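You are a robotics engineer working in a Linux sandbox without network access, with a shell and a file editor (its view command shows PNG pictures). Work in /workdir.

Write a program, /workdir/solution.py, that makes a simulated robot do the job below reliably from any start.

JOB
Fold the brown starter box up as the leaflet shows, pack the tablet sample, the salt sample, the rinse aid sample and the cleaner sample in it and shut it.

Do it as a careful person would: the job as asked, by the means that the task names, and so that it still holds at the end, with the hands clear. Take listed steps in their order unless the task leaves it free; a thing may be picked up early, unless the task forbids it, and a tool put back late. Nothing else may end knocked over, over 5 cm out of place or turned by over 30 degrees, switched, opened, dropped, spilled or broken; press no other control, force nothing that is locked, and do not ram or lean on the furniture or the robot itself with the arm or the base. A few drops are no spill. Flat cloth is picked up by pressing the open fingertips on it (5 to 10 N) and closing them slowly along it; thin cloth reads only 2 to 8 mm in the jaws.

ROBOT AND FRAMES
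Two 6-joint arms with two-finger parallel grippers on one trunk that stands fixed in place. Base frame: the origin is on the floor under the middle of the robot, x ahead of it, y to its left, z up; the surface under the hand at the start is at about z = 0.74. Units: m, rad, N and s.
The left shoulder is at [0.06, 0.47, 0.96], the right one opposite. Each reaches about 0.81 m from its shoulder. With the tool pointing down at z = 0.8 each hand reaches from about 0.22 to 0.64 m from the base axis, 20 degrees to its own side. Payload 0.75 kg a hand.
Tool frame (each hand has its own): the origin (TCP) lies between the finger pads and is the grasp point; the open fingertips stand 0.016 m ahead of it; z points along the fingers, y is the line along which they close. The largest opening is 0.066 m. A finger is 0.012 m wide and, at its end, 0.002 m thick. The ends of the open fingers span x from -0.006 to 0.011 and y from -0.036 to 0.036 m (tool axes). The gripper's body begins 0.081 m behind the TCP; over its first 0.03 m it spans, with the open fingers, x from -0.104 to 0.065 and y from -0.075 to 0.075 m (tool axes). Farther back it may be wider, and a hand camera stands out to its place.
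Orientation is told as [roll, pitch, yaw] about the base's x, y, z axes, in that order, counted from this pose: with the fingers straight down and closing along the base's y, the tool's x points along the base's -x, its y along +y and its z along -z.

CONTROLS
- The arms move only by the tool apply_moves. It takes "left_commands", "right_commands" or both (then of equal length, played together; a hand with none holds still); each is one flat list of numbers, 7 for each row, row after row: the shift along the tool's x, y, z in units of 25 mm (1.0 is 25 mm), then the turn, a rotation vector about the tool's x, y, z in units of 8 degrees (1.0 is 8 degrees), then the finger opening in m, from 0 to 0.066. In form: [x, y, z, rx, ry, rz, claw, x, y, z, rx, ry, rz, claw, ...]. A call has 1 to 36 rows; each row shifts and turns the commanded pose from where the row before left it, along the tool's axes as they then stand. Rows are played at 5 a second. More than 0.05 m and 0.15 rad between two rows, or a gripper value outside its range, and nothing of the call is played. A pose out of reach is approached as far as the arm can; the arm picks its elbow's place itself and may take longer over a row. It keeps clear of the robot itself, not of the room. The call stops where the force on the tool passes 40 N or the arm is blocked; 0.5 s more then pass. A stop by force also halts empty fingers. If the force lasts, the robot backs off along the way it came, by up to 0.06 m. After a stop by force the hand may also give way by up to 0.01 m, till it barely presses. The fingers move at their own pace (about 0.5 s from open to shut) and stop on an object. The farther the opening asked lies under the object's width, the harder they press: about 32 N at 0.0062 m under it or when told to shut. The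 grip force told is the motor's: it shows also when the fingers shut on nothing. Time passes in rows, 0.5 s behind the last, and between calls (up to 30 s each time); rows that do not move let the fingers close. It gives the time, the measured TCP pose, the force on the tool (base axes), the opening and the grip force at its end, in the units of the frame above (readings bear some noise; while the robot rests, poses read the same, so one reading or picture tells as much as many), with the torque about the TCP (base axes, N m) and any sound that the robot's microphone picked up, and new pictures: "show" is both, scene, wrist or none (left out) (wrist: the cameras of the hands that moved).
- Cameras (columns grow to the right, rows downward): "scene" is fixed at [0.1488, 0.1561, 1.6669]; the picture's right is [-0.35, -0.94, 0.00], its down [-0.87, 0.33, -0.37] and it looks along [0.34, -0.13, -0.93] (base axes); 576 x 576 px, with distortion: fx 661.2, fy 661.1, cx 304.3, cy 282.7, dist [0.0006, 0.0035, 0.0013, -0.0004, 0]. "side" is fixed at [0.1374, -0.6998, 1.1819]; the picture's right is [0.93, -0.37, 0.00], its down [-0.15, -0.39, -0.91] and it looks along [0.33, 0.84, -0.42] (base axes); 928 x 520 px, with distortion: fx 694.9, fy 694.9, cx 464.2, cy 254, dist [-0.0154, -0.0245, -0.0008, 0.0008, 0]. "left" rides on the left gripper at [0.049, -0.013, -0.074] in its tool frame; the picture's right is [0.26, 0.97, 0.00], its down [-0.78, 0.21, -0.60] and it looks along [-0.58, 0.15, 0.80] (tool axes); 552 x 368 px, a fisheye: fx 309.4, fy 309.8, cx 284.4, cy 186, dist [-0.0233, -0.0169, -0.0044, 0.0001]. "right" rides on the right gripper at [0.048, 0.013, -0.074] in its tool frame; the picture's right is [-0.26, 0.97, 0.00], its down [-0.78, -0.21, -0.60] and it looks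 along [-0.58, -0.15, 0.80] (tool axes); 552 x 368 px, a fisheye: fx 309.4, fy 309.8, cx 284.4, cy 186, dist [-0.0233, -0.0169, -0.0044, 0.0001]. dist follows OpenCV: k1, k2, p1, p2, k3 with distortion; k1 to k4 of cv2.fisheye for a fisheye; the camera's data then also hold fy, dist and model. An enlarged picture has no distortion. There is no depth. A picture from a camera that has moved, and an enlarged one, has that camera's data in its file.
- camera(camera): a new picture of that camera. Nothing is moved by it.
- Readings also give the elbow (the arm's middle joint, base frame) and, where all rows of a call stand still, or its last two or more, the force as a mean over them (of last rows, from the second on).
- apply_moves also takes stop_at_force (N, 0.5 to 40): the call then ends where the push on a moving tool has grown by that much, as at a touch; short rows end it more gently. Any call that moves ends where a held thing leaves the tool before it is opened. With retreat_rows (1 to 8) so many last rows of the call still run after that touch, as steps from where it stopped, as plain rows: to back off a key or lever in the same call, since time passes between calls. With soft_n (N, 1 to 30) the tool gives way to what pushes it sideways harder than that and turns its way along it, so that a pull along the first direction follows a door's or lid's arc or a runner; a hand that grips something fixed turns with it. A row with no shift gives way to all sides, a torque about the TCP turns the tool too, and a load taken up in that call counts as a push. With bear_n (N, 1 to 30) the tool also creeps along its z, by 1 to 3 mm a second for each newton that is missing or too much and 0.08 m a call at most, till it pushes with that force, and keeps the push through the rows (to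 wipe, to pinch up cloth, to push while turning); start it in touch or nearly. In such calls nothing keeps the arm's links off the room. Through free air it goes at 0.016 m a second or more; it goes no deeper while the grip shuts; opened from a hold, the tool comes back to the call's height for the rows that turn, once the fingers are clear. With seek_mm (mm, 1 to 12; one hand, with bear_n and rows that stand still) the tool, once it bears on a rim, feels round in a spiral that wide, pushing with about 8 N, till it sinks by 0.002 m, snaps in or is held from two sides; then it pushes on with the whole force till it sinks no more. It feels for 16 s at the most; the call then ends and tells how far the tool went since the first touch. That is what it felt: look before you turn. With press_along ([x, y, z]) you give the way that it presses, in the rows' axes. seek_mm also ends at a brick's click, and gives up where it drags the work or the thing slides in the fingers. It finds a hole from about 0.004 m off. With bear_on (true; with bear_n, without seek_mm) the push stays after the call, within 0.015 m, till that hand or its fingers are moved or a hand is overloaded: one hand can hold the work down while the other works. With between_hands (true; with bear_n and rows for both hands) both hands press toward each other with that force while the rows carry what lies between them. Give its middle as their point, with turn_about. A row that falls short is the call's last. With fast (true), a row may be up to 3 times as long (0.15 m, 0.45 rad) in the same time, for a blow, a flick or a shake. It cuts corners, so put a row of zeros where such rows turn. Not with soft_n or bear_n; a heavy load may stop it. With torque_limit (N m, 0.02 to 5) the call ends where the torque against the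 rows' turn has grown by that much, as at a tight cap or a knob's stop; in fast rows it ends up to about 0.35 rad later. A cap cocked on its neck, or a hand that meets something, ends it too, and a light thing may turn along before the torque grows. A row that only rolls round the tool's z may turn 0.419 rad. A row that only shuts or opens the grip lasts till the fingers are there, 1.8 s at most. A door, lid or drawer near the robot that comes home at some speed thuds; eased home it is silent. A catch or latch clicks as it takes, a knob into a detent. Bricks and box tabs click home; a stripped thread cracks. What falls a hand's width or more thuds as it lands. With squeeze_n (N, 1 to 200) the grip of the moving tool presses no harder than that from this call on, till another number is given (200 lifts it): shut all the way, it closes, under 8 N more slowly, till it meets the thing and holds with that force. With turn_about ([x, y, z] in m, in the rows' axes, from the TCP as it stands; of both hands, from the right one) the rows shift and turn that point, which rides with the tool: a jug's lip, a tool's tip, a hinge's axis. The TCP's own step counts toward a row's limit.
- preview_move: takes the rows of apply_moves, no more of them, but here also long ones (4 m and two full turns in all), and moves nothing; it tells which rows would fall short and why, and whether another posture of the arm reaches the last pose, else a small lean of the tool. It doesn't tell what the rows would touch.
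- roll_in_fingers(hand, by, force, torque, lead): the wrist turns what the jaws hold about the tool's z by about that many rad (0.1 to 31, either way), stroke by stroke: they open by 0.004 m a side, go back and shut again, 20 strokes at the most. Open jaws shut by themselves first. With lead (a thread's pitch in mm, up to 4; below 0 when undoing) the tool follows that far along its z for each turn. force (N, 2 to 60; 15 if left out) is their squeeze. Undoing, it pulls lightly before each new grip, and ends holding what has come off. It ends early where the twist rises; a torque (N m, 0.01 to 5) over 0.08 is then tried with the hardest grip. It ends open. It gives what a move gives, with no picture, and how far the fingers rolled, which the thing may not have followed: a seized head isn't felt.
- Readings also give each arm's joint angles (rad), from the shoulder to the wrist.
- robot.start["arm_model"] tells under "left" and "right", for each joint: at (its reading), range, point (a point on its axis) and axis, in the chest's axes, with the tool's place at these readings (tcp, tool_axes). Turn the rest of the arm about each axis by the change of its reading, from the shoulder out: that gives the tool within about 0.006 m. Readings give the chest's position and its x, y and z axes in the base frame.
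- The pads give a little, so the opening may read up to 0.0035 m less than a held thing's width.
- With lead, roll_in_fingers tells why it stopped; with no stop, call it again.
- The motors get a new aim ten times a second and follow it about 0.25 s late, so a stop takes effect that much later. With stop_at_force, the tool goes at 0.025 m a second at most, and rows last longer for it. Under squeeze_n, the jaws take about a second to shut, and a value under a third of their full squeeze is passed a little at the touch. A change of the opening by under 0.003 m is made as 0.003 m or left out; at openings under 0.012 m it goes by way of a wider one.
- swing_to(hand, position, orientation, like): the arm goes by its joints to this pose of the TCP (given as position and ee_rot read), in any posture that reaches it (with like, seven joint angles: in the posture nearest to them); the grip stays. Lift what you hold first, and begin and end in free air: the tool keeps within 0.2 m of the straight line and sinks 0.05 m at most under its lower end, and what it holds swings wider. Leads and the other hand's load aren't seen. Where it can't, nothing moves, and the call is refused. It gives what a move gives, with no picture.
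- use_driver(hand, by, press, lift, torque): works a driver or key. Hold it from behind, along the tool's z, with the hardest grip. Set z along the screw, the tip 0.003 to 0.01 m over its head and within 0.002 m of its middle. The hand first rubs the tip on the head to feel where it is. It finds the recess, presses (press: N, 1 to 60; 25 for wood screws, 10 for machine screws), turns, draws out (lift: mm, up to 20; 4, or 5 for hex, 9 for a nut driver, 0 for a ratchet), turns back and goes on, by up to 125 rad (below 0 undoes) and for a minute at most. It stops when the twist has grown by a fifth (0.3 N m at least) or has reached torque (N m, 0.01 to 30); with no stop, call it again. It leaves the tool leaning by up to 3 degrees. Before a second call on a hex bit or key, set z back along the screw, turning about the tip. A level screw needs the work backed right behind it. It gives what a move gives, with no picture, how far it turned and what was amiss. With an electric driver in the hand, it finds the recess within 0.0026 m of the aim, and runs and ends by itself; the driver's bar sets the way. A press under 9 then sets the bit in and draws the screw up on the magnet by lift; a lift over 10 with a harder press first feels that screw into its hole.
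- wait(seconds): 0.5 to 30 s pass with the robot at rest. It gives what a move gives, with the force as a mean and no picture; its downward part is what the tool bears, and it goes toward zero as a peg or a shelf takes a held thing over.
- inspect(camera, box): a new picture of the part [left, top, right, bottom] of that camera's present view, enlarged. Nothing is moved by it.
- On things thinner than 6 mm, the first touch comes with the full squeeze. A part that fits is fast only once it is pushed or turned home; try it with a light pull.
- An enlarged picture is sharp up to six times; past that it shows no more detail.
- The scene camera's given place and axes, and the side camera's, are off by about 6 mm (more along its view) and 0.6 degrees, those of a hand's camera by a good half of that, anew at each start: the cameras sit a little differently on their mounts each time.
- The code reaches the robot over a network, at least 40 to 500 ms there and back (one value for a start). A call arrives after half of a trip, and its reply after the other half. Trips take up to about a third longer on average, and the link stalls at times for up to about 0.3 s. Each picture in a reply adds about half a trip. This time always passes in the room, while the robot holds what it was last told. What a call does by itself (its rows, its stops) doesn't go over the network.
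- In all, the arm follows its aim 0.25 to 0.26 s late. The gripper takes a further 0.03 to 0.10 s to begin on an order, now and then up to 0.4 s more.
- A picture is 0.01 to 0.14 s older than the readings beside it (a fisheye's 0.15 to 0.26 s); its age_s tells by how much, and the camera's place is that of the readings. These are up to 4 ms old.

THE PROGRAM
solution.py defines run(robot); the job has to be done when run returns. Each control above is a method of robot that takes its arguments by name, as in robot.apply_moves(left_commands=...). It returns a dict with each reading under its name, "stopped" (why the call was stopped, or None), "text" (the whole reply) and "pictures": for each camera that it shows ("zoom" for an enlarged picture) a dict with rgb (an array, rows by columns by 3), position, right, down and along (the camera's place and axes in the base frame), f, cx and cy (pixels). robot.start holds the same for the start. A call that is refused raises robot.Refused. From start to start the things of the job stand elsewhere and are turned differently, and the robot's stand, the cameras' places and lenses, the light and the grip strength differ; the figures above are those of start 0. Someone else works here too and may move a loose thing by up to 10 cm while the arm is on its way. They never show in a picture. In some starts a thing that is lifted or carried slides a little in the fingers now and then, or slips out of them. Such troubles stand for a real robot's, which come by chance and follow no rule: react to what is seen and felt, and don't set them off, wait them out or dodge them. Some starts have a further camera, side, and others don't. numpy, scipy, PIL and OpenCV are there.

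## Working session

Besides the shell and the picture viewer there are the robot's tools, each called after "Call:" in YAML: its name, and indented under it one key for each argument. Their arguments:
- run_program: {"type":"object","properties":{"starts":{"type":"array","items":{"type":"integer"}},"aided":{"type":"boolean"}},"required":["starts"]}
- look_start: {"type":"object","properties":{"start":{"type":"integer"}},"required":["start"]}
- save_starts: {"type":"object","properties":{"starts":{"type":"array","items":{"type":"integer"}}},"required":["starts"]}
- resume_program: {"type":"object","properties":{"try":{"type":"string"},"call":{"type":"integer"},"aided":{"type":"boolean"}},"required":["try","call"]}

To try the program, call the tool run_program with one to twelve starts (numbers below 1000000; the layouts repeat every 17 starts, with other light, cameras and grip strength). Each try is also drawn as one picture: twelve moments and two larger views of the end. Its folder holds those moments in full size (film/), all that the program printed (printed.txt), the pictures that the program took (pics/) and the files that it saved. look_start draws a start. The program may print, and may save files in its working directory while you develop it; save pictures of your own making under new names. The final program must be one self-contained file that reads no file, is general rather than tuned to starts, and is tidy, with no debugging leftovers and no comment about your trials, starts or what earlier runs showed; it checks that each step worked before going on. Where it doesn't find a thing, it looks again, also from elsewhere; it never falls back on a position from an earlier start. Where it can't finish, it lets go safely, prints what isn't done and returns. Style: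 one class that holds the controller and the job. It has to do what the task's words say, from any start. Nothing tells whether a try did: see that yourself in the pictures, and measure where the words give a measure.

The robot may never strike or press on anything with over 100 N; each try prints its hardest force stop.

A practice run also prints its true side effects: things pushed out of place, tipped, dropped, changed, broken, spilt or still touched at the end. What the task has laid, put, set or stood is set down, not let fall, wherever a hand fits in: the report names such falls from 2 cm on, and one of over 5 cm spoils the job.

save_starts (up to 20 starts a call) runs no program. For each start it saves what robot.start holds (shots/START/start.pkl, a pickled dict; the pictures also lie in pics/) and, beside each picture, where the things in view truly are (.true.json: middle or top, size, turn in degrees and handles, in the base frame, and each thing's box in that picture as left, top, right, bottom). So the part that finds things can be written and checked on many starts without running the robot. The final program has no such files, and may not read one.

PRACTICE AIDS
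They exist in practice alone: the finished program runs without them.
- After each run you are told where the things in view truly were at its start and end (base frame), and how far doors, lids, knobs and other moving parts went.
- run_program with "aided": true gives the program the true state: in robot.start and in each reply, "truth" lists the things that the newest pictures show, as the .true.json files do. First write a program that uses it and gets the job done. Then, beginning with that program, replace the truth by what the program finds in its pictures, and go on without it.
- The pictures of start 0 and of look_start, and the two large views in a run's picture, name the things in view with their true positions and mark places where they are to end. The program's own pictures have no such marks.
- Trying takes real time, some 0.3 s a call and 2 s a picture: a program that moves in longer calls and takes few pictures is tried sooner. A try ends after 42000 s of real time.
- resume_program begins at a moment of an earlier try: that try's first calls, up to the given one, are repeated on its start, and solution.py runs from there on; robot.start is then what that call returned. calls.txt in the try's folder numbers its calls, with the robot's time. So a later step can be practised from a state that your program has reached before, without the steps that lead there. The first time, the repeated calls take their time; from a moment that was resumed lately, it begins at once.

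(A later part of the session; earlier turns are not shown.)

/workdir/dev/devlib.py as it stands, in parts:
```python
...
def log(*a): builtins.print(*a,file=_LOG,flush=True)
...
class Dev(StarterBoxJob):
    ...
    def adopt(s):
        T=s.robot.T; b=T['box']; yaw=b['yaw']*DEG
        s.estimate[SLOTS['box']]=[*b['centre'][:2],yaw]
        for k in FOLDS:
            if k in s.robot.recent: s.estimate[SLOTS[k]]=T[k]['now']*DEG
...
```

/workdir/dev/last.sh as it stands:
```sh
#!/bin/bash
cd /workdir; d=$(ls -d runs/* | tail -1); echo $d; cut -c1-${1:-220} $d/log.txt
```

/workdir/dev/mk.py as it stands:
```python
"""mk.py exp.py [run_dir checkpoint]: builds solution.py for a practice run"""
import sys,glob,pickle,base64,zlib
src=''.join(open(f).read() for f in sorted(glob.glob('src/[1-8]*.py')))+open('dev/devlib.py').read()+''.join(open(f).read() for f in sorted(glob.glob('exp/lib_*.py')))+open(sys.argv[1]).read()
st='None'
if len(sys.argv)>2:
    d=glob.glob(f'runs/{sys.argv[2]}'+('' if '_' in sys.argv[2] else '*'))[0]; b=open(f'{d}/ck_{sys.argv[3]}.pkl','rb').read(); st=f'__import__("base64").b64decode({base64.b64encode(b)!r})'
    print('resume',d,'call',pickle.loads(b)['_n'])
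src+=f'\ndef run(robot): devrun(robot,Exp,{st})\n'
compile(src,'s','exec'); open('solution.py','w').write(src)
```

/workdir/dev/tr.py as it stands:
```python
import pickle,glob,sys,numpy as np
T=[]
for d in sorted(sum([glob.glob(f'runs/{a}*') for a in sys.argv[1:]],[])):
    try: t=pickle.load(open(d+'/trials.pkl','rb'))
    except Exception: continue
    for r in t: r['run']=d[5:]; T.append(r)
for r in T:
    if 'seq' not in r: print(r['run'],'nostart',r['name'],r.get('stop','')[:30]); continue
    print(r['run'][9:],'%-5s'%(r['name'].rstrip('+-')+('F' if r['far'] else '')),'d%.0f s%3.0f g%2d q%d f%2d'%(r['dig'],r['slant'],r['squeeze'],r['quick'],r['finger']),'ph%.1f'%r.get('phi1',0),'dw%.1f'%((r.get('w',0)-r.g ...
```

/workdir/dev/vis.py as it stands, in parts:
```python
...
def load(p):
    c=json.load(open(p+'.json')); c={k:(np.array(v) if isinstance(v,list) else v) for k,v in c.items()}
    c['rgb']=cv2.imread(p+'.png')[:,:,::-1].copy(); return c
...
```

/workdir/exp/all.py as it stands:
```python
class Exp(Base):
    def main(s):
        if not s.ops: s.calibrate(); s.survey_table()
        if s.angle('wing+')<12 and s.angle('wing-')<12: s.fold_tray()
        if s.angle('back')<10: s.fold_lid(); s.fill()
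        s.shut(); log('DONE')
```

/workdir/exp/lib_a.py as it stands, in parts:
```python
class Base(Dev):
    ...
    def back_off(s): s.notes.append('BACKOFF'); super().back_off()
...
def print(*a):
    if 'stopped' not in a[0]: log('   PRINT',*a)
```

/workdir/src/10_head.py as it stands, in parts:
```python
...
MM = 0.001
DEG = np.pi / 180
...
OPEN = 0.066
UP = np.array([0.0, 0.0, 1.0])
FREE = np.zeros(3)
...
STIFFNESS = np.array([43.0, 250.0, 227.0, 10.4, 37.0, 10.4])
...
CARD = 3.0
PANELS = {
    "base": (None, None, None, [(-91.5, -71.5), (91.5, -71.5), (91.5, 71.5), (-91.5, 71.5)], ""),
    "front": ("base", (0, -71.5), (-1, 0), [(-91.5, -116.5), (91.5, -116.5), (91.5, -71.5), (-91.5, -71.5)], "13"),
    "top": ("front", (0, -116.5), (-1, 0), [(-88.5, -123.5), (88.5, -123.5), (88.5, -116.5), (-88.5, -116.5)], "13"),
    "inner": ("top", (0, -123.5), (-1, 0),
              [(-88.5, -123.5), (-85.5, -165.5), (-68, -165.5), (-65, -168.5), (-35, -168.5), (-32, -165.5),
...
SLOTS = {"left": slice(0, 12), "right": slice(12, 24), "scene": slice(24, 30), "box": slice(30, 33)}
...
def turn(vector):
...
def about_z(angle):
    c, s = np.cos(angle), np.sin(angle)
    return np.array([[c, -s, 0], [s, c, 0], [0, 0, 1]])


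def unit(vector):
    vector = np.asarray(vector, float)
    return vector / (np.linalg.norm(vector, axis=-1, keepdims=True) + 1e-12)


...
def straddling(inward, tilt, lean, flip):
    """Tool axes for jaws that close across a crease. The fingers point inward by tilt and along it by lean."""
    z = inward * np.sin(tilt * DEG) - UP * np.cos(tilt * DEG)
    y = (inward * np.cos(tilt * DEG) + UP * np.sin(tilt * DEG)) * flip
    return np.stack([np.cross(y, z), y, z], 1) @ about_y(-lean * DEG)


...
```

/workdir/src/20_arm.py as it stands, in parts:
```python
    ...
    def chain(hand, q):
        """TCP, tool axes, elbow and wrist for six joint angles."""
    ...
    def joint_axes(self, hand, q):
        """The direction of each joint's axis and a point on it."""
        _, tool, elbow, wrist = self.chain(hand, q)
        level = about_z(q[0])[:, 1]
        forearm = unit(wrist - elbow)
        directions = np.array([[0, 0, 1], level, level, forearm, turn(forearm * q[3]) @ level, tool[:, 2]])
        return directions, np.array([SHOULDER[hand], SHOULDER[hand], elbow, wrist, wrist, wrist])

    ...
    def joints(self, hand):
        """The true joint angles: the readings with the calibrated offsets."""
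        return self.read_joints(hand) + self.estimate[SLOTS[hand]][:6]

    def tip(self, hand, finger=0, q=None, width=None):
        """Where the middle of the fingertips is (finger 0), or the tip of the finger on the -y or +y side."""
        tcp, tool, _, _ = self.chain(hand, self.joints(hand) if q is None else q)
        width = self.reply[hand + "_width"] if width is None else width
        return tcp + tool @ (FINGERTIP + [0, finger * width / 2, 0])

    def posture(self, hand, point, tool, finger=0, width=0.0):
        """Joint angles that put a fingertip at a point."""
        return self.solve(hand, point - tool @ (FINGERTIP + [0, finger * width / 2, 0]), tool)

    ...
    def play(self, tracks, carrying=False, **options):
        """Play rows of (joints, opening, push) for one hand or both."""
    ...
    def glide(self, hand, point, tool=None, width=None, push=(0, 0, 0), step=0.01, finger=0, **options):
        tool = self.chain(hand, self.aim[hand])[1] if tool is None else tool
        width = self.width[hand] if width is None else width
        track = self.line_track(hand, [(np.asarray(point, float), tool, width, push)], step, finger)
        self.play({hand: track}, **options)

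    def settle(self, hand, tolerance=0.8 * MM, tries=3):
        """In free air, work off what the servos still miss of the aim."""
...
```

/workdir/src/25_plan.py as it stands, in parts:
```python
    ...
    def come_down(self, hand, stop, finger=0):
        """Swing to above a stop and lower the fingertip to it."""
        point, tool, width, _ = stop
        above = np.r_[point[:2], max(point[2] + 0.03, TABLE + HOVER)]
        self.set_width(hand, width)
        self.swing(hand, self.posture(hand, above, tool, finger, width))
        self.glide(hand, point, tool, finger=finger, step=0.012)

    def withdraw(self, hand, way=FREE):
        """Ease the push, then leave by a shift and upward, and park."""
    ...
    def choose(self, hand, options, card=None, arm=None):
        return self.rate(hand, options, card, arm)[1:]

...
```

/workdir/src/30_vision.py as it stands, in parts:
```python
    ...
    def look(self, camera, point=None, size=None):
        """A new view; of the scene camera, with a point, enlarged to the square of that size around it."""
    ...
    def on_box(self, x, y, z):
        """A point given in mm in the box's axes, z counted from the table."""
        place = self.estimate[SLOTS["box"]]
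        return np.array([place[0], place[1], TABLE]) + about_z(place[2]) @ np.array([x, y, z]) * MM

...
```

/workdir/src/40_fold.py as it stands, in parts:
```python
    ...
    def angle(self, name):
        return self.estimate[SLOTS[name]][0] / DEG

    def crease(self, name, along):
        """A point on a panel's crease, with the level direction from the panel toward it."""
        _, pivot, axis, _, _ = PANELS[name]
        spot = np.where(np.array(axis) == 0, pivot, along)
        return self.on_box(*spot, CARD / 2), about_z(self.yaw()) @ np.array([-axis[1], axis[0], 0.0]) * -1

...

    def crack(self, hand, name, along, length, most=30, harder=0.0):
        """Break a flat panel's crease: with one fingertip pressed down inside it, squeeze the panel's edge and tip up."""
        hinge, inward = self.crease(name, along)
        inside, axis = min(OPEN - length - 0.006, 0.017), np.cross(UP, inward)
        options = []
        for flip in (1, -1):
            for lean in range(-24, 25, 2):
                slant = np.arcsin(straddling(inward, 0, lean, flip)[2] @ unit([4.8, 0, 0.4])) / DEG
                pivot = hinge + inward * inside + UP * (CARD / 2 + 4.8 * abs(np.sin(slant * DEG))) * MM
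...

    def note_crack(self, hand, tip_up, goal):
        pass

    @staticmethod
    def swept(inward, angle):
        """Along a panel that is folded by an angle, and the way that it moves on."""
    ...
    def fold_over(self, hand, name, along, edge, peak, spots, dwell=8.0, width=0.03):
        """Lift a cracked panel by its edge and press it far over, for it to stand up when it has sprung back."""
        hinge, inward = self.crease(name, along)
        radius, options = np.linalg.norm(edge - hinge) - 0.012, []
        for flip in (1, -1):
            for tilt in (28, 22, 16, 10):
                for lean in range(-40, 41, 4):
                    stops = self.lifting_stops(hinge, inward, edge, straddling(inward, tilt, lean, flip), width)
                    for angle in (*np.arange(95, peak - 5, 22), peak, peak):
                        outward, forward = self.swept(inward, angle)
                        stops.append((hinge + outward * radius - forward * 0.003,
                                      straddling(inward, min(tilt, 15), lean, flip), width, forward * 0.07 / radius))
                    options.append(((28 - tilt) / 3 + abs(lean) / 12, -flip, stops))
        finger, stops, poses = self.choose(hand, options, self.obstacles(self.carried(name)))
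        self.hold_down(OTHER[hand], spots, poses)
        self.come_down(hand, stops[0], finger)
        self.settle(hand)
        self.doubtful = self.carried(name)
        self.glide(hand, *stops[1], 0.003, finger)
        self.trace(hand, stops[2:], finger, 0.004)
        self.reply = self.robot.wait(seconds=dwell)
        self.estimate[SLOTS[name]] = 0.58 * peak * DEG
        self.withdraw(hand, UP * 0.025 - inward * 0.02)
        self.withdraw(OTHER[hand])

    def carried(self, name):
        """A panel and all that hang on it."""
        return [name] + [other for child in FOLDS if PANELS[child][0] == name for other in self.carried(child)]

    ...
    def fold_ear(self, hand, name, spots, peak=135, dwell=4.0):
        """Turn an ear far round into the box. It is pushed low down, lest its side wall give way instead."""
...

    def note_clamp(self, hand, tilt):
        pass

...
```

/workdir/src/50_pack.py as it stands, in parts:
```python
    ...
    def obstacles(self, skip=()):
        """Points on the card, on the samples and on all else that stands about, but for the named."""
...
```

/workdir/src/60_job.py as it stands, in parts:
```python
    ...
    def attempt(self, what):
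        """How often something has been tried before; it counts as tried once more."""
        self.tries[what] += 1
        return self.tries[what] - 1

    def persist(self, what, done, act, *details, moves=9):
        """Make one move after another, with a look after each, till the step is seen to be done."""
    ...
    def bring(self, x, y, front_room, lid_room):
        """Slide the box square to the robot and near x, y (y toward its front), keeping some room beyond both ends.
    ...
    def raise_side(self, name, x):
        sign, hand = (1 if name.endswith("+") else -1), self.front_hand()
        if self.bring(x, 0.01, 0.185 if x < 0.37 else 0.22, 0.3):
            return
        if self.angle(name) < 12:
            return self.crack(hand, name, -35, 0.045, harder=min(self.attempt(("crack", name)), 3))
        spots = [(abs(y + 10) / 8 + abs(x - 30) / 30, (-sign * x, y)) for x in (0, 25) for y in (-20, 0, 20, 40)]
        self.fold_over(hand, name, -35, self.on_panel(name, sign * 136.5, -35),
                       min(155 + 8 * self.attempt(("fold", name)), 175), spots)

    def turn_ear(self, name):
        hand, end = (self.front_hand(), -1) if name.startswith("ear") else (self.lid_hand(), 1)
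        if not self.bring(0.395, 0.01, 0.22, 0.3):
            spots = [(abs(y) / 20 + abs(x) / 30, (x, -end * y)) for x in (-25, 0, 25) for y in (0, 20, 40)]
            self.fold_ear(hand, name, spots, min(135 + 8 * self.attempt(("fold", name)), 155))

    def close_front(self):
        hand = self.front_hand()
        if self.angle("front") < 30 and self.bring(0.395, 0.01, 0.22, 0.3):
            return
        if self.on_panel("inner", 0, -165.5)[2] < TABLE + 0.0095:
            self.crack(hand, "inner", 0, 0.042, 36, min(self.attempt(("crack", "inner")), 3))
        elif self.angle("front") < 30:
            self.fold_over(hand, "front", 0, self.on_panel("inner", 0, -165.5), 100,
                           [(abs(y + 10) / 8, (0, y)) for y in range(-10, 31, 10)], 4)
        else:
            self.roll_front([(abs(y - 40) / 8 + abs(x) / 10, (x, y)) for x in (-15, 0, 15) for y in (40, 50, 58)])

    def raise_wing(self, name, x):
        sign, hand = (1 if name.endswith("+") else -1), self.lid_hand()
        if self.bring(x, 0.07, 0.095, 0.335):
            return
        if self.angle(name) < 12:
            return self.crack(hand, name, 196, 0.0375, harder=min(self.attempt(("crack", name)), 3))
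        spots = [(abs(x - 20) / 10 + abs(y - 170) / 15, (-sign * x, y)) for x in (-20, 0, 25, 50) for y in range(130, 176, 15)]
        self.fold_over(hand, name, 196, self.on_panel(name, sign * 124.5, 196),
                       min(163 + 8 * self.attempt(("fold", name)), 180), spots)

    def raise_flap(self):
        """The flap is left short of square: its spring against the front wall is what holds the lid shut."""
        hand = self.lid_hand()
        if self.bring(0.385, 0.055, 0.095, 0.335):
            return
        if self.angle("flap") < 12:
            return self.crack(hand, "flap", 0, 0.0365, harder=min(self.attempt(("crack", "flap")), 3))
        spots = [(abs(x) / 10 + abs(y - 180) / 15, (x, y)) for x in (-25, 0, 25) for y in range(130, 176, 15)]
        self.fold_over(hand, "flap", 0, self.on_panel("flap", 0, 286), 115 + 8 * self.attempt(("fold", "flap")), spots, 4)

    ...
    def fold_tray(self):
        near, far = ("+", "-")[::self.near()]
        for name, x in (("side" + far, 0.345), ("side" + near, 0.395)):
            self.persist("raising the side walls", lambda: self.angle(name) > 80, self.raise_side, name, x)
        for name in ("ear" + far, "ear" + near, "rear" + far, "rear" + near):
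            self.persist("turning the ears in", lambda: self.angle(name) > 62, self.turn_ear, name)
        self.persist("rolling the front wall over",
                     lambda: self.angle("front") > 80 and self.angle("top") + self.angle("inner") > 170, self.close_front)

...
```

Call:
resume_program:
  try: "057_start3"
  call: 99
  aided: true

```text
start 3: the program ran to its end; ended at 403 s after 164 calls; force stops 2, the hardest at 46 N; side effects: none; picture: runs/074_start3/film.png
truly, at the start (base frame, m): brown starter box middle [0.395, -0.025, 0.741], turned 179.0 degrees; tablet sample middle [0.606, -0.083, 0.749], turned 175.0 degrees; brown starter box inside top [0.395, -0.026, 0.743], turned 179.0 degrees; salt sample middle [0.604, 0.042, 0.749], turned -166.0 degrees; rinse aid sample middle [0.677, -0.167, 0.749], turned -104.0 degrees; cleaner sample middle [0.595, -0.258, 0.749], turned 136.0 degrees; brown starter box front wall middle [0.396, 0.07, 0.741], turned to -0.0 degrees (shut 90.0, open 0.0); brown starter box wall top middle [0.396, 0.096, 0.741], turned to -0.0 degrees (shut 90.0, open 0.0); brown starter box right front ear middle [0.282, 0.074, 0.741], turned to -0.0 degrees (shut 90.0, open 0.0); brown starter box lid middle [0.392, -0.208, 0.741], turned to -0.0 degrees (shut 90.0, open 0.0); brown starter box inner wall middle [0.397, 0.121, 0.741], turned to 0.0 degrees (shut 90.0, open 0.0); brown starter box right side middle [0.28, -0.023, 0.741], turned to 0.0 degrees (shut 90.0, open 0.0); brown starter box lid flap middle [0.391, -0.292, 0.741], turned to 0.0 degrees (shut 90.0, open 0.0); brown starter box right lid wing middle [0.288, -0.209, 0.741], turned to 0.0 degrees (shut 90.0, open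 0.0); brown starter box back wall middle [0.393, -0.119, 0.741], turned to -0.0 degrees (shut 90.0, open 0.0); brass hose adapter middle [0.358, 0.212, 0.759], turned -90.0 degrees
truly, at the end (base frame, m): brown starter box middle [0.396, 0.01, 0.742], turned 179.0 degrees; tablet sample middle [0.606, -0.083, 0.749], turned 175.0 degrees; brown starter box inside top [0.396, 0.009, 0.743], turned 179.0 degrees; salt sample middle [0.604, 0.042, 0.749], turned -166.0 degrees; rinse aid sample middle [0.677, -0.167, 0.749], turned -104.0 degrees; cleaner sample middle [0.595, -0.258, 0.749], turned 136.0 degrees; green flow restrictor middle [0.353, 0.33, 0.746], turned -90.0 degrees; inlet valve body middle [0.452, 0.44, 0.765], turned -90.0 degrees; yellow strainer middle [0.348, 0.275, 0.75], turned -90.0 degrees; orange coil middle [0.446, 0.311, 0.755], turned -95.0 degrees; bamboo tray middle [0.423, -0.563, 0.751], turned -90.0 degrees; steel plunger middle [0.433, 0.588, 0.765], turned -90.0 degrees; brown starter box lid flap middle [0.391, -0.257, 0.743], turned to 3.4 degrees (shut 90.0, open 0.0); brass hose adapter middle [0.358, 0.212, 0.759], turned -90.0 degrees; plunger block middle [0.433, 0.61, 0.748], turned -90.0 degrees; blue coil middle [0.446, 0.229, 0.755], turned -83.0 degrees
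truly, parts that move: brown starter box front wall turns from 90 (shut) to 0 (open) degrees: -0 at the start, -0 to -0 on the way, 0 at the end; brown starter box wall top turns from 90 (shut) to 0 (open) degrees: -0 at the start, -0 to 0.1 on the way, 0.1 at the end; brown starter box right front ear turns from 90 (shut) to 0 (open) degrees: -0 at the start, -0 to -0 on the way, 0 at the end; brown starter box lid turns from 90 (shut) to 0 (open) degrees: -0 at the start, -0 to -0 on the way, 0 at the end; brown starter box inner wall turns from 90 (shut) to 0 (open) degrees: 0 at the start, 0 to 0 on the way, -0 at the end; brown starter box right side turns from 90 (shut) to 0 (open) degrees: 0 at the start, 0 to 31.6 on the way, 11.8 at the end; brown starter box lid flap turns from 90 (shut) to 0 (open) degrees: 0 at the start, 0 to 17.2 on the way, 3.4 at the end; brown starter box right lid wing turns from 90 (shut) to 0 (open) degrees: 0 at the start, 0 to 0.3 on the way, 0.3 at the end
```

```bash
cd /workdir; dev/last.sh; python3 dev/tr.py $(ls runs | tail -1 | cut -c1-3)
```

```text
runs/074_start3
   STOP call 151 stopped in row 4 (right hand): the force on the tool passed its limit at 40
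   STOP call 259 stopped in row 3 (right hand): the force on the tool passed its limit at 46
3 sideF d2 s-21 g 7 q0 f-1 ph-0.7 dw0.9 F17 L 1 R-9 
3 wingF d7 s  9 g 7 q1 f 1 ph-3.2 dw5.3 F18 L 4 R-9 
3 flap  d7 s 21 g 7 q1 f 1 ph0.0 dw0.0 F0 L None R1 stopped in row 4 (ri
3 flap  d2 s -1 g 7 q0 f 1 ph-2.5 dw0.4 F24 L 7 R0 
3 flap  d2 s 21 g 7 q1 f 1 ph-2.2 dw0.7 F34 L 16 R1 
3 flap  d2 s-11 g 7 q0 f 1 ph-2.6 dw0.2 F23 L 7 R0 
3 flap  d2 s-11 g11 q0 f 1 ph-3.0 dw0.0 F25 L 14 R3 
3 side  d7 s -1 g11 q0 f 1 ph-2.2 dw3.7 F32 L None R-9 
3 wing  d7 s 21 g 7 q0 f-1 ph0.0 dw0.0 F0 L None R-9 stopped in row 3 (ri
```

```bash
cd /workdir; ls runs | tail -2; python3 - <<'EOF'
import pickle
for r in pickle.load(open('runs/074_start3/trials.pkl','rb')): print(r['name'],r.get('phi0'),r.get('skew'),r['q'],r['seq'])
EOF
```

```text
073_start7
074_start3
side- -2.2143294135574365 -0.6121460207798032 [-41.  55.  58. -18.  60.  56.] [(-2, np.float64(0.2), 45.8, 2.7), (1, np.float64(2.1), 43.7, 0.1)]
wing- -3.2460147522144127 -0.7685026883949806 [ 40.  51.  67.  -8.  75. -48.] [(-2, np.float64(-2.3), 48.5, 4.9), (4, np.float64(3.1), 42.3, 0.7)]
flap -2.5305317614401126 None [24. 41. 91. 15. 71. 15.] []
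flap -2.5995670315818877 0.2617085359557704 [ 29.  29. 111.  10.  42.  22.] [(-2, np.float64(-1.6), 51.1, 8.7), (1, np.float64(1.3), 50.8, 7.4), (4, np.float64(4.2), 50.6, 6.6), (7, np.float64(7.3), 39.6, 0.2)]
flap -2.493556099174266 1.5965275092154452 [26. 40. 93. 16. 70. 16.] [(-2, np.float64(-0.8), 50.8, 7.9), (4, np.float64(4.3), 40.0, 1.7), (16, np.float64(14.8), 37.3, 0.1)]
flap -2.7761127452324317 -0.2759061798877467 [ 32.  25. 118.   2.  29.  31.] [(-2, np.float64(-1.8), 52.0, 7.1), (1, np.float64(1.3), 51.7, 6.3), (4, np.float64(4.1), 51.5, 5.8), (7, np.float64(6.8), 38.4, 1.4)]
flap -2.7887296901972642 0.39097403620885884 [ 33.  25. 118.   2.  29.  32.] [(-2, np.float64(-1.8), 51.7, 9.6), (1, np.float64(1.2), 51.7, 8.6), (4, np.float64(3.7), 51.3, 9.0), (7, np.float64(6.7), 51.1, 9.3), (10, np.float64(9.4), 50.8, 8.8), (14, np.float64(12.8), 40.3, 0.0)]
side+ -2.545726140677512 0.2576579089782386 [-65.  41.  87.   8.  54.  21.] [(-2, np.float64(-0.9), 55.2, 9.1), (1, np.float64(1.6), 55.2, 8.4), (4, np.float64(4.4), 55.0, 9.4), (7, np.float64(7.1), 54.7, 8.9), (10, np.float64(9.6), 54.5, 9.9), (14, np.float64(13.3), 54.1, 8.9), (18, np.float64(16.8), 53.8, 9.0), (22, np.float64(20.3), 53.4, 9.8), (26, np.float64(24.2), 50.8, 8.9)]
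wing+ -2.353401960456774 None [ 61.  38.  97. -17.  67. -17.] []
```

```bash
cd /workdir; cat > exp/a.py <<'EOF'
class Exp(Base):
    def trace(s,hand,stops,finger=0,step=.005,most=5.0,extra=FREE):
        a,b,c=stops[0],stops[1],stops[2]
        s.glide(hand,a[0]-(b[0]-a[0])*.2,a[1],a[2],FREE,.003,finger); out=[]
        for sh in np.arange(-.1,1.9,.06):
            p=a[0]+(b[0]-a[0])*sh
            s.glide(hand,p,a[1],a[2],FREE,.003,finger); s.look('scene',p,.2); T=s.robot.T
            lag=(p-s.tip(hand,finger))@unit(b[0]-a[0])/MM
            out.append('%.1f/%.1f/%.1f'%(T[s.nm]['now'],T[PANELS[s.nm][0]]['now'],lag))
        log(' '.join(out)); raise Unfinished
    def main(s):
        s.nm='ear+'; s.fold_ear('left','ear+',[(abs(y) / 20 + abs(x) / 30, (x, y)) for x in (-25, 0, 25) for y in (0, 20, 40)])
EOF
python3 dev/mk.py exp/a.py 057_start3 9
```

```text
resume runs/057_start3 call 281
```

Call:
resume_program:
  try: "057_start3"
  call: 281
  aided: true

```text
start 3: the program ran to its end; ended at 489 s after 75 calls; force stops 0; side effects: starter box is still touched; starter box right front ear is still touched; picture: runs/075_start3/film.png
truly, at the start (base frame, m): brown starter box middle [0.395, -0.025, 0.741], turned 179.0 degrees; tablet sample middle [0.606, -0.083, 0.749], turned 175.0 degrees; brown starter box inside top [0.395, -0.026, 0.743], turned 179.0 degrees; salt sample middle [0.604, 0.042, 0.749], turned -166.0 degrees; rinse aid sample middle [0.677, -0.167, 0.749], turned -104.0 degrees; cleaner sample middle [0.595, -0.258, 0.749], turned 136.0 degrees; brown starter box front wall middle [0.396, 0.07, 0.741], turned to -0.0 degrees (shut 90.0, open 0.0); brown starter box wall top middle [0.396, 0.096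, 0.741], turned to -0.0 degrees (shut 90.0, open 0.0); brown starter box right front ear middle [0.282, 0.074, 0.741], turned to -0.0 degrees (shut 90.0, open 0.0); brown starter box lid middle [0.392, -0.208, 0.741], turned to -0.0 degrees (shut 90.0, open 0.0); brown starter box inner wall middle [0.397, 0.121, 0.741], turned to 0.0 degrees (shut 90.0, open 0.0); brown starter box right side middle [0.28, -0.023, 0.741], turned to 0.0 degrees (shut 90.0, open 0.0); brown starter box lid flap middle [0.391, -0.292, 0.741], turned to 0.0 degrees (shut 90.0, open 0.0); brown starter box right lid wing middle [0.288, -0.209, 0.741], turned to 0.0 degrees (shut 90.0, open 0.0); brown starter box back wall middle [0.393, -0.119, 0.741], turned to -0.0 degrees (shut 90.0, open 0.0); brass hose adapter middle [0.358, 0.212, 0.759], turned -90.0 degrees
truly, at the end (base frame, m): brown starter box middle [0.399, -0.028, 0.741], turned 179.0 degrees; tablet sample middle [0.606, -0.083, 0.749], turned 175.0 degrees; brown starter box inside top [0.399, -0.03, 0.743], turned 179.0 degrees; salt sample middle [0.604, 0.042, 0.749], turned -166.0 degrees; rinse aid sample middle [0.677, -0.167, 0.749], turned -104.0 degrees; cleaner sample middle [0.595, -0.258, 0.749], turned 136.0 degrees; brown starter box right front ear middle [0.322, 0.064, 0.766], turned to 36.0 degrees (shut 90.0, open 0.0); brown starter box back wall middle [0.397, -0.122, 0.742], turned to 0.0 degrees (shut 90.0, open 0.0); brown starter box wall top middle [0.4, 0.092, 0.742], turned to 0.1 degrees (shut 90.0, open 0.0); brown starter box front wall middle [0.4, 0.066, 0.742], turned to 0.0 degrees (shut 90.0, open 0.0); brown starter box inner wall middle [0.401, 0.118, 0.742], turned to -0.0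 degrees (shut 90.0, open 0.0); brown starter box right back ear middle [0.302, -0.12, 0.764], turned to -0.9 degrees (shut 90.0, open 0.0); brown starter box right side middle [0.304, -0.027, 0.764], turned to 81.8 degrees (shut 90.0, open 0.0); brown starter box left side middle [0.491, -0.029, 0.764], turned to 86.6 degrees (shut 90.0, open 0.0); brown starter box left back ear middle [0.496, -0.122, 0.764], turned to -12.4 degrees (shut 90.0, open 0.0); brass hose adapter middle [0.358, 0.212, 0.759], turned -90.0 degrees
truly, parts that move: brown starter box front wall turns from 90 (shut) to 0 (open) degrees: -0 at the start, -0 to 0.1 on the way, 0 at the end; brown starter box wall top turns from 90 (shut) to 0 (open) degrees: -0 at the start, -0 to 0.1 on the way, 0.1 at the end; brown starter box right front ear turns from 90 (shut) to 0 (open) degrees: -0 at the start, -4.1 to 36 on the way, 36 at the end; brown starter box lid turns from 90 (shut) to 0 (open) degrees: -0 at the start, -0.1 to -0 on the way, -0 at the end; brown starter box inner wall turns from 90 (shut) to 0 (open) degrees: 0 at the start, 0 to 0 on the way, -0 at the end; brown starter box right side turns from 90 (shut) to 0 (open) degrees: 0 at the start, 0 to 136.4 on the way, 81.8 at the end; brown starter box lid flap turns from 90 (shut) to 0 (open) degrees: 0 at the start, 0 to 0 on the way, 0 at the end; brown starter box right lid wing turns from 90 (shut) to 0 (open) degrees: 0 at the start, 0 to 0 on the way, 0 at the end
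EXC
```

```bash
cd /workdir; dev/last.sh 900
```

```text
runs/075_start3
-0.9/80.6/0.5 -0.9/80.6/0.4 -0.9/80.6/0.3 -0.9/80.6/0.5 -0.4/80.6/0.2 0.8/80.6/0.5 0.9/80.6/1.3 2.6/80.6/0.9 4.2/80.6/0.9 5.6/80.6/1.0 6.4/80.6/1.3 7.5/80.6/1.5 8.5/80.6/1.6 9.3/80.6/1.8 10.4/80.6/2.2 11.5/80.6/2.4 12.2/80.6/3.0 13.0/80.6/3.5 15.6/81.1/2.6 15.7/81.2/3.2 16.3/81.2/3.8 19.5/81.4/2.5 20.5/81.5/3.2 21.7/81.5/3.3 23.3/81.7/3.2 24.3/81.8/3.6 25.9/81.8/3.4 27.3/81.8/3.3 28.6/81.8/3.6 29.7/81.8/3.8 30.8/81.8/3.6 32.4/81.8/3.2 34.9/81.8/2.1 36.0/81.8/2.4
UNFINISHED
```

```bash
cd /workdir; cat > exp/a.py <<'EOF'
class Exp(Base):
    def probe(self, hand, name, along, length, want, squeeze, press=15, yaw=0, lat=0, flips=(1,-1)):
        hinge, inward = self.crease(name, along)
        inside, axis = min(OPEN - length - 0.006, 0.017), np.cross(UP, inward)
        options = []
        for flip in flips:
            for lean in range(-32, 33, 1):
                slant = np.arcsin(straddling(inward, 0, lean, flip)[2] @ unit([4.8, 0, 0.4])) / DEG
                pivot = hinge + inward * inside + UP * (CARD / 2 + 4.8 * abs(np.sin(slant * DEG))) * MM
                options.append((abs(slant - want)*3 , flip,
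                                [(pivot, about_z(yaw*DEG)@straddling(inward, tilt, lean, flip), OPEN - 0.005, FREE) for tilt in (0, -10)]))
        finger, stops, _ = self.choose(hand, options, self.obstacles(self.carried("front") + [name]))
        pivot, level = stops[0][:2]
        slant = np.arcsin(level[2] @ unit([4.8, 0, 0.4])) / DEG
        skew = 0.0; side=0
        def row(height, tip_up, width, inner=0.0, outer=0.0, order=None):
            tool = turn(axis * tip_up * DEG) @ about_z(skew) @ level
            q = self.posture(hand, pivot + UP * height * MM, tool, finger, width)
            torque = np.cross(tool[:, 1] * finger * width / 2, UP * (outer - inner))
            return q + self.joint_axes(hand, q)[0] @ torque / STIFFNESS, order or width, -UP * (inner + outer)+inward*side
        def stand():
            across = self.chain(hand, self.joints(hand))[1][:, 1] * finger
            return self.tip(hand, finger), np.arcsin(across @ axis)-np.arcsin(level[:,1]*finger@axis), self.reply[hand + "_width"]
        def phi(): return -np.arcsin(self.chain(hand, self.joints(hand))[1][2, 1] * finger) / DEG
        def dz(): return np.sin(phi()*DEG)*self.reply[hand+'_width']*1e3
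        self.come_down(hand, (pivot + UP * 0.01, turn(axis * -5 * DEG) @ level, OPEN, FREE), finger)
        self.settle(hand)
        width = length + inside - 0.002
        track = [row(6, -5, OPEN), row(4, -5, OPEN, 0, 0.5), row(2.7, -5, OPEN, 0, 1.5)]
        track += [row(2.5, -5, gap, 0, 1.5) for gap in np.linspace(OPEN, width, 4)[1:]]
        track += [row(1, -4, width, 1, 2), row(0, -3.3, width, 4, 3), row(0, -3.1, width, 5, 4)]
        self.play({hand: track}, squeeze_n=squeeze)
        pivot, skew, width = stand(); z=[dz()]; dig=3
        for k in range(4):
            self.play({hand: [row(0, -3.1, width, press, dig, self.width[hand])] * 2}); z.append(dz())
            if z[-1]<z[0]+.15: break
            dig+=1.5
        order = width - 0.014
        self.play({hand: [row(0, -3.1, width - less * MM, press, dig, order) for less in (0.5, 1, 1, 1)]})
        z.append(dz()); w0=self.reply[hand + "_width"]; F=np.linalg.norm(self.reply[hand+'_contact_force']); out=[]; tip_up=phi(); side=lat; a=0
        for k in range(12):
            pivot, skew, w = stand(); tip_up+=2.5 if a<6 else 1.0 if a<11 else .6
            self.play({hand: [row(0, tip_up, w, press, -1.5, order)]}); self.look('scene',pivot,.2); a=self.robot.T[name]['now']
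            out.append('%.1f:%.1f'%(a,dz()-z[-1]-length*1e3*np.sin(a*DEG)))
            g=self.reply[hand+'_grip_force']
            if a>12.2 or g<1.5: break
            gg=g
        log(name,'s%.0f g%d P%d y%d l%d f%d'%(slant,squeeze,press,yaw,lat,finger),'z',np.round(z,1),'F%.0f'%F,'dw %.1f %.1f'%((width-w0)*1e3,(w0-self.reply[hand+'_width'])*1e3),'grip%.1f'%g,' '.join(out))
        pivot, skew, width = stand(); side=0
        self.play({hand: [row(0, tip_up, width, 9, 0, order), row(0, tip_up, min(width + 0.005, OPEN), 5),
                          row(0, 0.8 * tip_up, min(width + 0.01, OPEN), 2.5), row(1, 0.6 * tip_up, OPEN),
                          row(3, 0.4 * tip_up, OPEN), row(6, 0.2 * tip_up, OPEN), row(12, 0, OPEN)]})
        self.withdraw(hand)
    def main(s):
        for want,g,k in ((0,5,{}),(0,7,{}),(0,11,{}),(0,15,{}),(10,7,{}),(-10,7,{}),(22,7,{}),(-22,7,{}),(0,7,dict(yaw=6)),(0,7,dict(yaw=-6)),(0,7,dict(lat=4))):
            try: s.probe('right','flap',0,.0365,want,g,**k)
            except Setback: s.back_off()
            s.robot.recent=set(); s.look('scene',s.on_box(0,130,0),.5); s.adopt()
            if s.angle('flap')>1.5 or 'box' not in s.robot.recent: log('end',s.angle('flap'),s.robot.recent); break
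EOF
python3 dev/mk.py exp/a.py 057_start3 2
```

```text
resume runs/057_start3 call 99
```

Call:
resume_program:
  try: "057_start3"
  call: 99
  aided: true

```text
start 3: the program ran to its end; ended at 390 s after 239 calls; force stops 1, the hardest at 45 N; side effects: none; picture: runs/076_start3/film.png
truly, at the start (base frame, m): brown starter box middle [0.395, -0.025, 0.741], turned 179.0 degrees; tablet sample middle [0.606, -0.083, 0.749], turned 175.0 degrees; brown starter box inside top [0.395, -0.026, 0.743], turned 179.0 degrees; salt sample middle [0.604, 0.042, 0.749], turned -166.0 degrees; rinse aid sample middle [0.677, -0.167, 0.749], turned -104.0 degrees; cleaner sample middle [0.595, -0.258, 0.749], turned 136.0 degrees; brown starter box front wall middle [0.396, 0.07, 0.741], turned to -0.0 degrees (shut 90.0, open 0.0); brown starter box wall top middle [0.396, 0.096, 0.741], turned to -0.0 degrees (shut 90.0, open 0.0); brown starter box right front ear middle [0.282, 0.074, 0.741], turned to -0.0 degrees (shut 90.0, open 0.0); brown starter box lid middle [0.392, -0.208, 0.741], turned to -0.0 degrees (shut 90.0, open 0.0); brown starter box inner wall middle [0.397, 0.121, 0.741], turned to 0.0 degrees (shut 90.0, open 0.0); brown starter box right side middle [0.28, -0.023, 0.741], turned to 0.0 degrees (shut 90.0, open 0.0); brown starter box lid flap middle [0.391, -0.292, 0.741], turned to 0.0 degrees (shut 90.0, open 0.0); brown starter box right lid wing middle [0.288, -0.209, 0.741], turned to 0.0 degrees (shut 90.0, open 0.0); brown starter box back wall middle [0.393, -0.119, 0.741], turned to -0.0 degrees (shut 90.0, open 0.0); brass hose adapter middle [0.358, 0.212, 0.759], turned -90.0 degrees
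truly, at the end (base frame, m): brown starter box middle [0.356, 0.055, 0.742], turned -180.0 degrees; tablet sample middle [0.606, -0.083, 0.749], turned 175.0 degrees; brown starter box inside top [0.356, 0.054, 0.743], turned -180.0 degrees; salt sample middle [0.604, 0.042, 0.749], turned -166.0 degrees; rinse aid sample middle [0.677, -0.167, 0.749], turned -104.0 degrees; cleaner sample middle [0.595, -0.258, 0.749], turned 136.0 degrees; green flow restrictor middle [0.353, 0.33, 0.746], turned -90.0 degrees; inlet valve body middle [0.452, 0.44, 0.765], turned -90.0 degrees; yellow strainer middle [0.348, 0.275, 0.75], turned -90.0 degrees; bamboo tray middle [0.423, -0.563, 0.751], turned -90.0 degrees; orange coil middle [0.446, 0.311, 0.755], turned -95.0 degrees; brass hose adapter middle [0.359, 0.239, 0.759], turned -85.0 degrees; steel plunger middle [0.433, 0.588, 0.765], turned -90.0 degrees; plunger block middle [0.433, 0.61, 0.748], turned -90.0 degrees; brown starter box lid flap middle [0.357, -0.213, 0.742], turned to 0.1 degrees (shut 90.0, open 0.0); brown starter box inner wall middle [0.356, 0.201, 0.742], turned to -0.0 degrees (shut 90.0, open 0.0)
truly, parts that move: brown starter box front wall turns from 90 (shut) to 0 (open) degrees: -0 at the start, -0 to -0 on the way, -0 at the end; brown starter box wall top turns from 90 (shut) to 0 (open) degrees: -0 at the start, -0 to -0 on the way, -0 at the end; brown starter box right front ear turns from 90 (shut) to 0 (open) degrees: -0 at the start, -0 to -0 on the way, -0 at the end; brown starter box lid turns from 90 (shut) to 0 (open) degrees: -0 at the start, -0 to -0 on the way, 0 at the end; brown starter box inner wall turns from 90 (shut) to 0 (open) degrees: 0 at the start, 0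 to 0 on the way, -0 at the end; brown starter box right side turns from 90 (shut) to 0 (open) degrees: 0 at the start, 0 to 0 on the way, 0 at the end; brown starter box lid flap turns from 90 (shut) to 0 (open) degrees: 0 at the start, 0 to 12.6 on the way, 0.1 at the end; brown starter box right lid wing turns from 90 (shut) to 0 (open) degrees: 0 at the start, 0 to 0.1 on the way, 0.1 at the end
```

```bash
cd /workdir; dev/last.sh 900
```

```text
runs/076_start3
flap s0 g5 P15 y0 l0 f1 z [-2.6 -2.4 -2.4 -2.4 -2.4 -2.4] F32 dw 0.2 12.6 grip0.1 4.2:-0.2 7.6:-0.2 8.7:-0.1 9.8:0.0 10.7:0.2 0.0:7.8 0.0:7.8
flap s0 g7 P15 y0 l0 f1 z [-2.3 -2.4 -2.2] F26 dw 2.7 10.8 grip0.7 4.2:-0.3 7.7:-0.2 8.8:-0.2 9.8:-0.1 0.3:5.7
flap s0 g11 P15 y0 l0 f1 z [-2.6 -2.3 -2.3 -2.3 -2.3 -2.3] F26 dw 0.5 0.7 grip9.7 4.5:-0.3 7.8:-0.2 8.8:-0.2 10.0:-0.2 11.4:-0.3 12.6:-0.3
flap s0 g15 P15 y0 l0 f1 z [-2.2 -2.3 -1.7] F15 dw 8.3 0.9 grip12.0 4.0:-0.5 6.9:-0.5 7.8:-0.5 9.1:-0.5 10.2:-0.5 11.2:-0.5 12.2:-0.5 12.4:-0.5
flap s10 g7 P15 y0 l0 f1 z [-2.4 -2.1 -2.1 -2.1 -2.2 -2.2] F39 dw 0.5 12.2 grip1.3 3.6:0.3 5.9:0.9 0.8:5.2
flap s-10 g7 P15 y0 l0 f1 z [-2.4 -2.4 -2.3] F27 dw 0.5 12.2 grip0.9 4.9:-0.8 7.9:-0.7 9.3:-0.6 10.4:-0.5 10.8:0.2 0.0:6.5
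   STOP call 252 stopped in row 2 (right hand): the force on the tool passed its limit at 45
flap s-22 g7 P15 y0 l0 f1 z [-2.4 -2.5 -2.4] F24 dw 1.6 13.6 grip0.3 0.7:2.0 0.1:3.8 0.1:5.0
flap s0 g7 P15 y6 l0 f1 z [-2.4 -2.3 -2.3 -2.4 -2.3] F30 dw 0.0 10.1 grip1.3 4.6:-0.2 7.7:-0.1 7.7:0.6 0.6:5.3
flap s0 g7 P15 y-6 l0 f1 z [-2.3 -2.4 -2.3] F29 dw 0.7 14.0 grip0.1 3.8:0.1 1.3:3.4 1.3:4.9
flap s0 g7 P15 y0 l4 f1 z [-2.4 -2.3 -2.1] F26 dw 1.6 0.7 grip7.2 3.9:-1.0 7.4:-1.1 8.7:-1.0 9.4:-1.0 10.7:-1.1 12.5:-1.1
```

```bash
cd /workdir; python3 - <<'EOF'
s=open('src/40_fold.py').read()
a=s.index("    def crack(self"); b=s.index("    @staticmethod\n    def swept")
s=s[:a]+'''    def crack(self, hand, name, along, length, most):
        """Break a flat panel's crease: with one fingertip pressed down inside it, squeeze the panel's edge and tip up.

        Friction alone lifts the edge, so the fingertip stands square on it and the arm pushes toward the crease."""
        tried = self.attempt(("crack", name))
        hinge, inward = self.crease(name, along + (0, 8, -8)[tried % 3])
        inside, axis = min(OPEN - length - 0.006, 0.017), np.cross(UP, inward)
        options = []
        for flip in (1, -1):
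            for lean in range(-24, 25, 2):
                slant = np.arcsin(straddling(inward, 0, lean, flip)[2] @ unit([4.8, 0, 0.4])) / DEG
                pivot = hinge + inward * inside + UP * (CARD / 2 + 4.8 * abs(np.sin(slant * DEG))) * MM
                options.append((abs(slant + 2) * 0.6, flip,
                                [(pivot, straddling(inward, tilt, lean, flip), OPEN - 0.005, FREE) for tilt in (0, -most)]))
        finger, stops, _ = self.choose(hand, options, self.obstacles(self.carried("front") + [name]))
        pivot, level = stops[0][:2]
        skew, press, dig = 0.0, 16 + min(tried, 2), 3.0

        def row(height, tip_up, width, inner=0.0, outer=0.0, order=None, shove=0.0):
            """The inner and the outer fingertip press down with so many N."""
            tool = turn(axis * tip_up * DEG) @ about_z(skew) @ level
            q = self.posture(hand, pivot + UP * height * MM, tool, finger, width)
            torque = np.cross(tool[:, 1] * finger * width / 2, UP * (outer - inner))
            return (q + self.joint_axes(hand, q)[0] @ torque / STIFFNESS, order or width,
                    inward * shove - UP * (inner + outer))

        def stand():
            """Aiming from where the hand really stands keeps stray loads off the pinched edge."""
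            across = self.chain(hand, self.joints(hand))[1][:, 1] * finger
            return self.tip(hand, finger), np.arcsin(across @ axis), self.reply[hand + "_width"]

        def rise():
            return (self.tip(hand, -finger) - self.tip(hand, finger))[2]

        self.come_down(hand, (pivot + UP * 0.01, turn(axis * -5 * DEG) @ level, OPEN, FREE), finger)
        self.settle(hand)
        width = length + inside - 0.002
        track = [row(6, -5, OPEN), row(4, -5, OPEN, 0, 0.5), row(2.7, -5, OPEN, 0, 1.5)]
        track += [row(2.5, -5, gap, 0, 1.5) for gap in np.linspace(OPEN, width, 4)[1:]]
        track += [row(1, -4, width, 1, 2), row(0, -3.3, width, 4, 3), row(0, -3.1, width, 5, 4)]
        self.doubtful = [name]
        self.play({hand: track}, squeeze_n=press - 3)
        (pivot, skew, width), grounded = stand(), rise()
        for dig in (3.0, 4.5, 6.0):
            self.play({hand: [row(0, -3.1, width, press, dig, self.width[hand])] * 2})
            if rise() < grounded + 0.35 * MM:
                break
        order, tipped = width - 0.014, -3.1
        self.play({hand: [row(0, tipped, width - less * MM, press, dig, order, shove)
                          for less, shove in ((0.5, 0.5), (1, 1), (1, 1.5), (1, 1.5))]})
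        self.note_crack(hand, finger, rise() - grounded, dig, stand()[2] - width)
        for tip_up in (0, 3, 6, *range(10, most + 1, 4)):
            pivot, skew, width = stand()
            self.play({hand: [row(0, tipped + (tip_up - tipped) * share, width, press + 1, -2.5, order, 4.0)
                              for share in (0.5, 1)]})
            tipped = tip_up
            if self.reply[hand + "_width"] < order + 0.004 and self.reply[hand + "_grip_force"] < 2.5:
                break
        else:
            self.reply = self.robot.wait(seconds=2.5)
        self.note_crack(hand, finger, rise() - grounded, tipped, stand()[2] - order - 0.014)
        pivot, skew, width = stand()
        self.play({hand: [row(0, tipped, width, 9, 0, order), row(0, tipped, min(width + 0.005, OPEN), 5),
                          row(0, 0.8 * tipped, min(width + 0.01, OPEN), 2.5), row(1, 0.6 * tipped, OPEN),
                          row(3, 0.4 * tipped, OPEN), row(6, 0.2 * tipped, OPEN), row(12, 0, OPEN)]})
        self.estimate[SLOTS[name]] = max(0.68 * (tipped * 1.3 - 10), 0) * DEG
        self.withdraw(hand)

    def note_crack(self, *details):
        pass

'''+s[b:]
s=s.replace("width, forward * 0.07 / radius))","width, forward * (0.04 + angle / 2000) / radius))")
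open('src/40_fold.py','w').write(s)
s=open('src/60_job.py').read()
s=s.replace("-35, 0.045, harder=min(self.attempt((\"crack\", name)), 3))","-35, 0.045, 30)")
s=s.replace("0.042, 36, min(self.attempt((\"crack\", \"inner\")), 3))","0.042, 38)")
s=s.replace("196, 0.0375, harder=min(self.attempt((\"crack\", name)), 3))","196, 0.0375, 26)")
s=s.replace("0, 0.0365, harder=min(self.attempt((\"crack\", \"flap\")), 3))","0, 0.0365, 26)")
s=s.replace("self.angle(name) < 12:","self.angle(name) < 9:").replace('self.angle("flap") < 12','self.angle("flap") < 9')
s=s.replace("min(155 + 8 * self.attempt","min(160 + 6 * self.attempt")
s=s.replace("def turn_ear(self, name):","def turn_ear(self, name, x):").replace("if not self.bring(0.395, 0.01, 0.22, 0.3):","if not self.bring(x, 0.01, 0.22, 0.3):")
s=s.replace('''(("side" + far, 0.345), ("side" + near, 0.395))''','''(("side" + near, 0.4), ("side" + far, 0.355))''').replace("self.angle(name) > 80, self.raise_side","self.angle(name) > 85, self.raise_side")
s=s.replace('''        for name in ("ear" + far, "ear" + near, "rear" + far, "rear" + near):
            self.persist("turning the ears in", lambda: self.angle(name) > 62, self.turn_ear, name)''','''        for name, x in (("ear" + far, 0.355), ("rear" + far, 0.355), ("ear" + near, 0.395), ("rear" + near, 0.395)):
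            self.persist("turning the ears in", lambda: self.angle(name) > 62, self.turn_ear, name, x)''')
s=s.replace("0.185 if x < 0.37 else 0.22","0.22")
open('src/60_job.py','w').write(s)
s=open('exp/lib_a.py').read()
a=s.index("    def note_crack"); b=s.index("    def note_clamp")
s=s[:a]+'''    def note_crack(s,h,f,rise,x,dw):
        T=s.chain(h,s.joints(h))[1]
        s.notes.append('[r%.1f %g dw%.1f g%.0f F%.0f%s]'%(rise*1e3,x,dw*1e3,s.reply[h+'_grip_force'],np.linalg.norm(s.reply[h+'_contact_force']),' s%.0f'%np.degrees(np.arcsin(T[2]@unit([4.8,0,.4]))) if rise<.002 else ''))
'''+s[b:]
open('exp/lib_a.py','w').write(s)
EOF
python3 dev/mk.py exp/all.py
```

```text
(no output)
```

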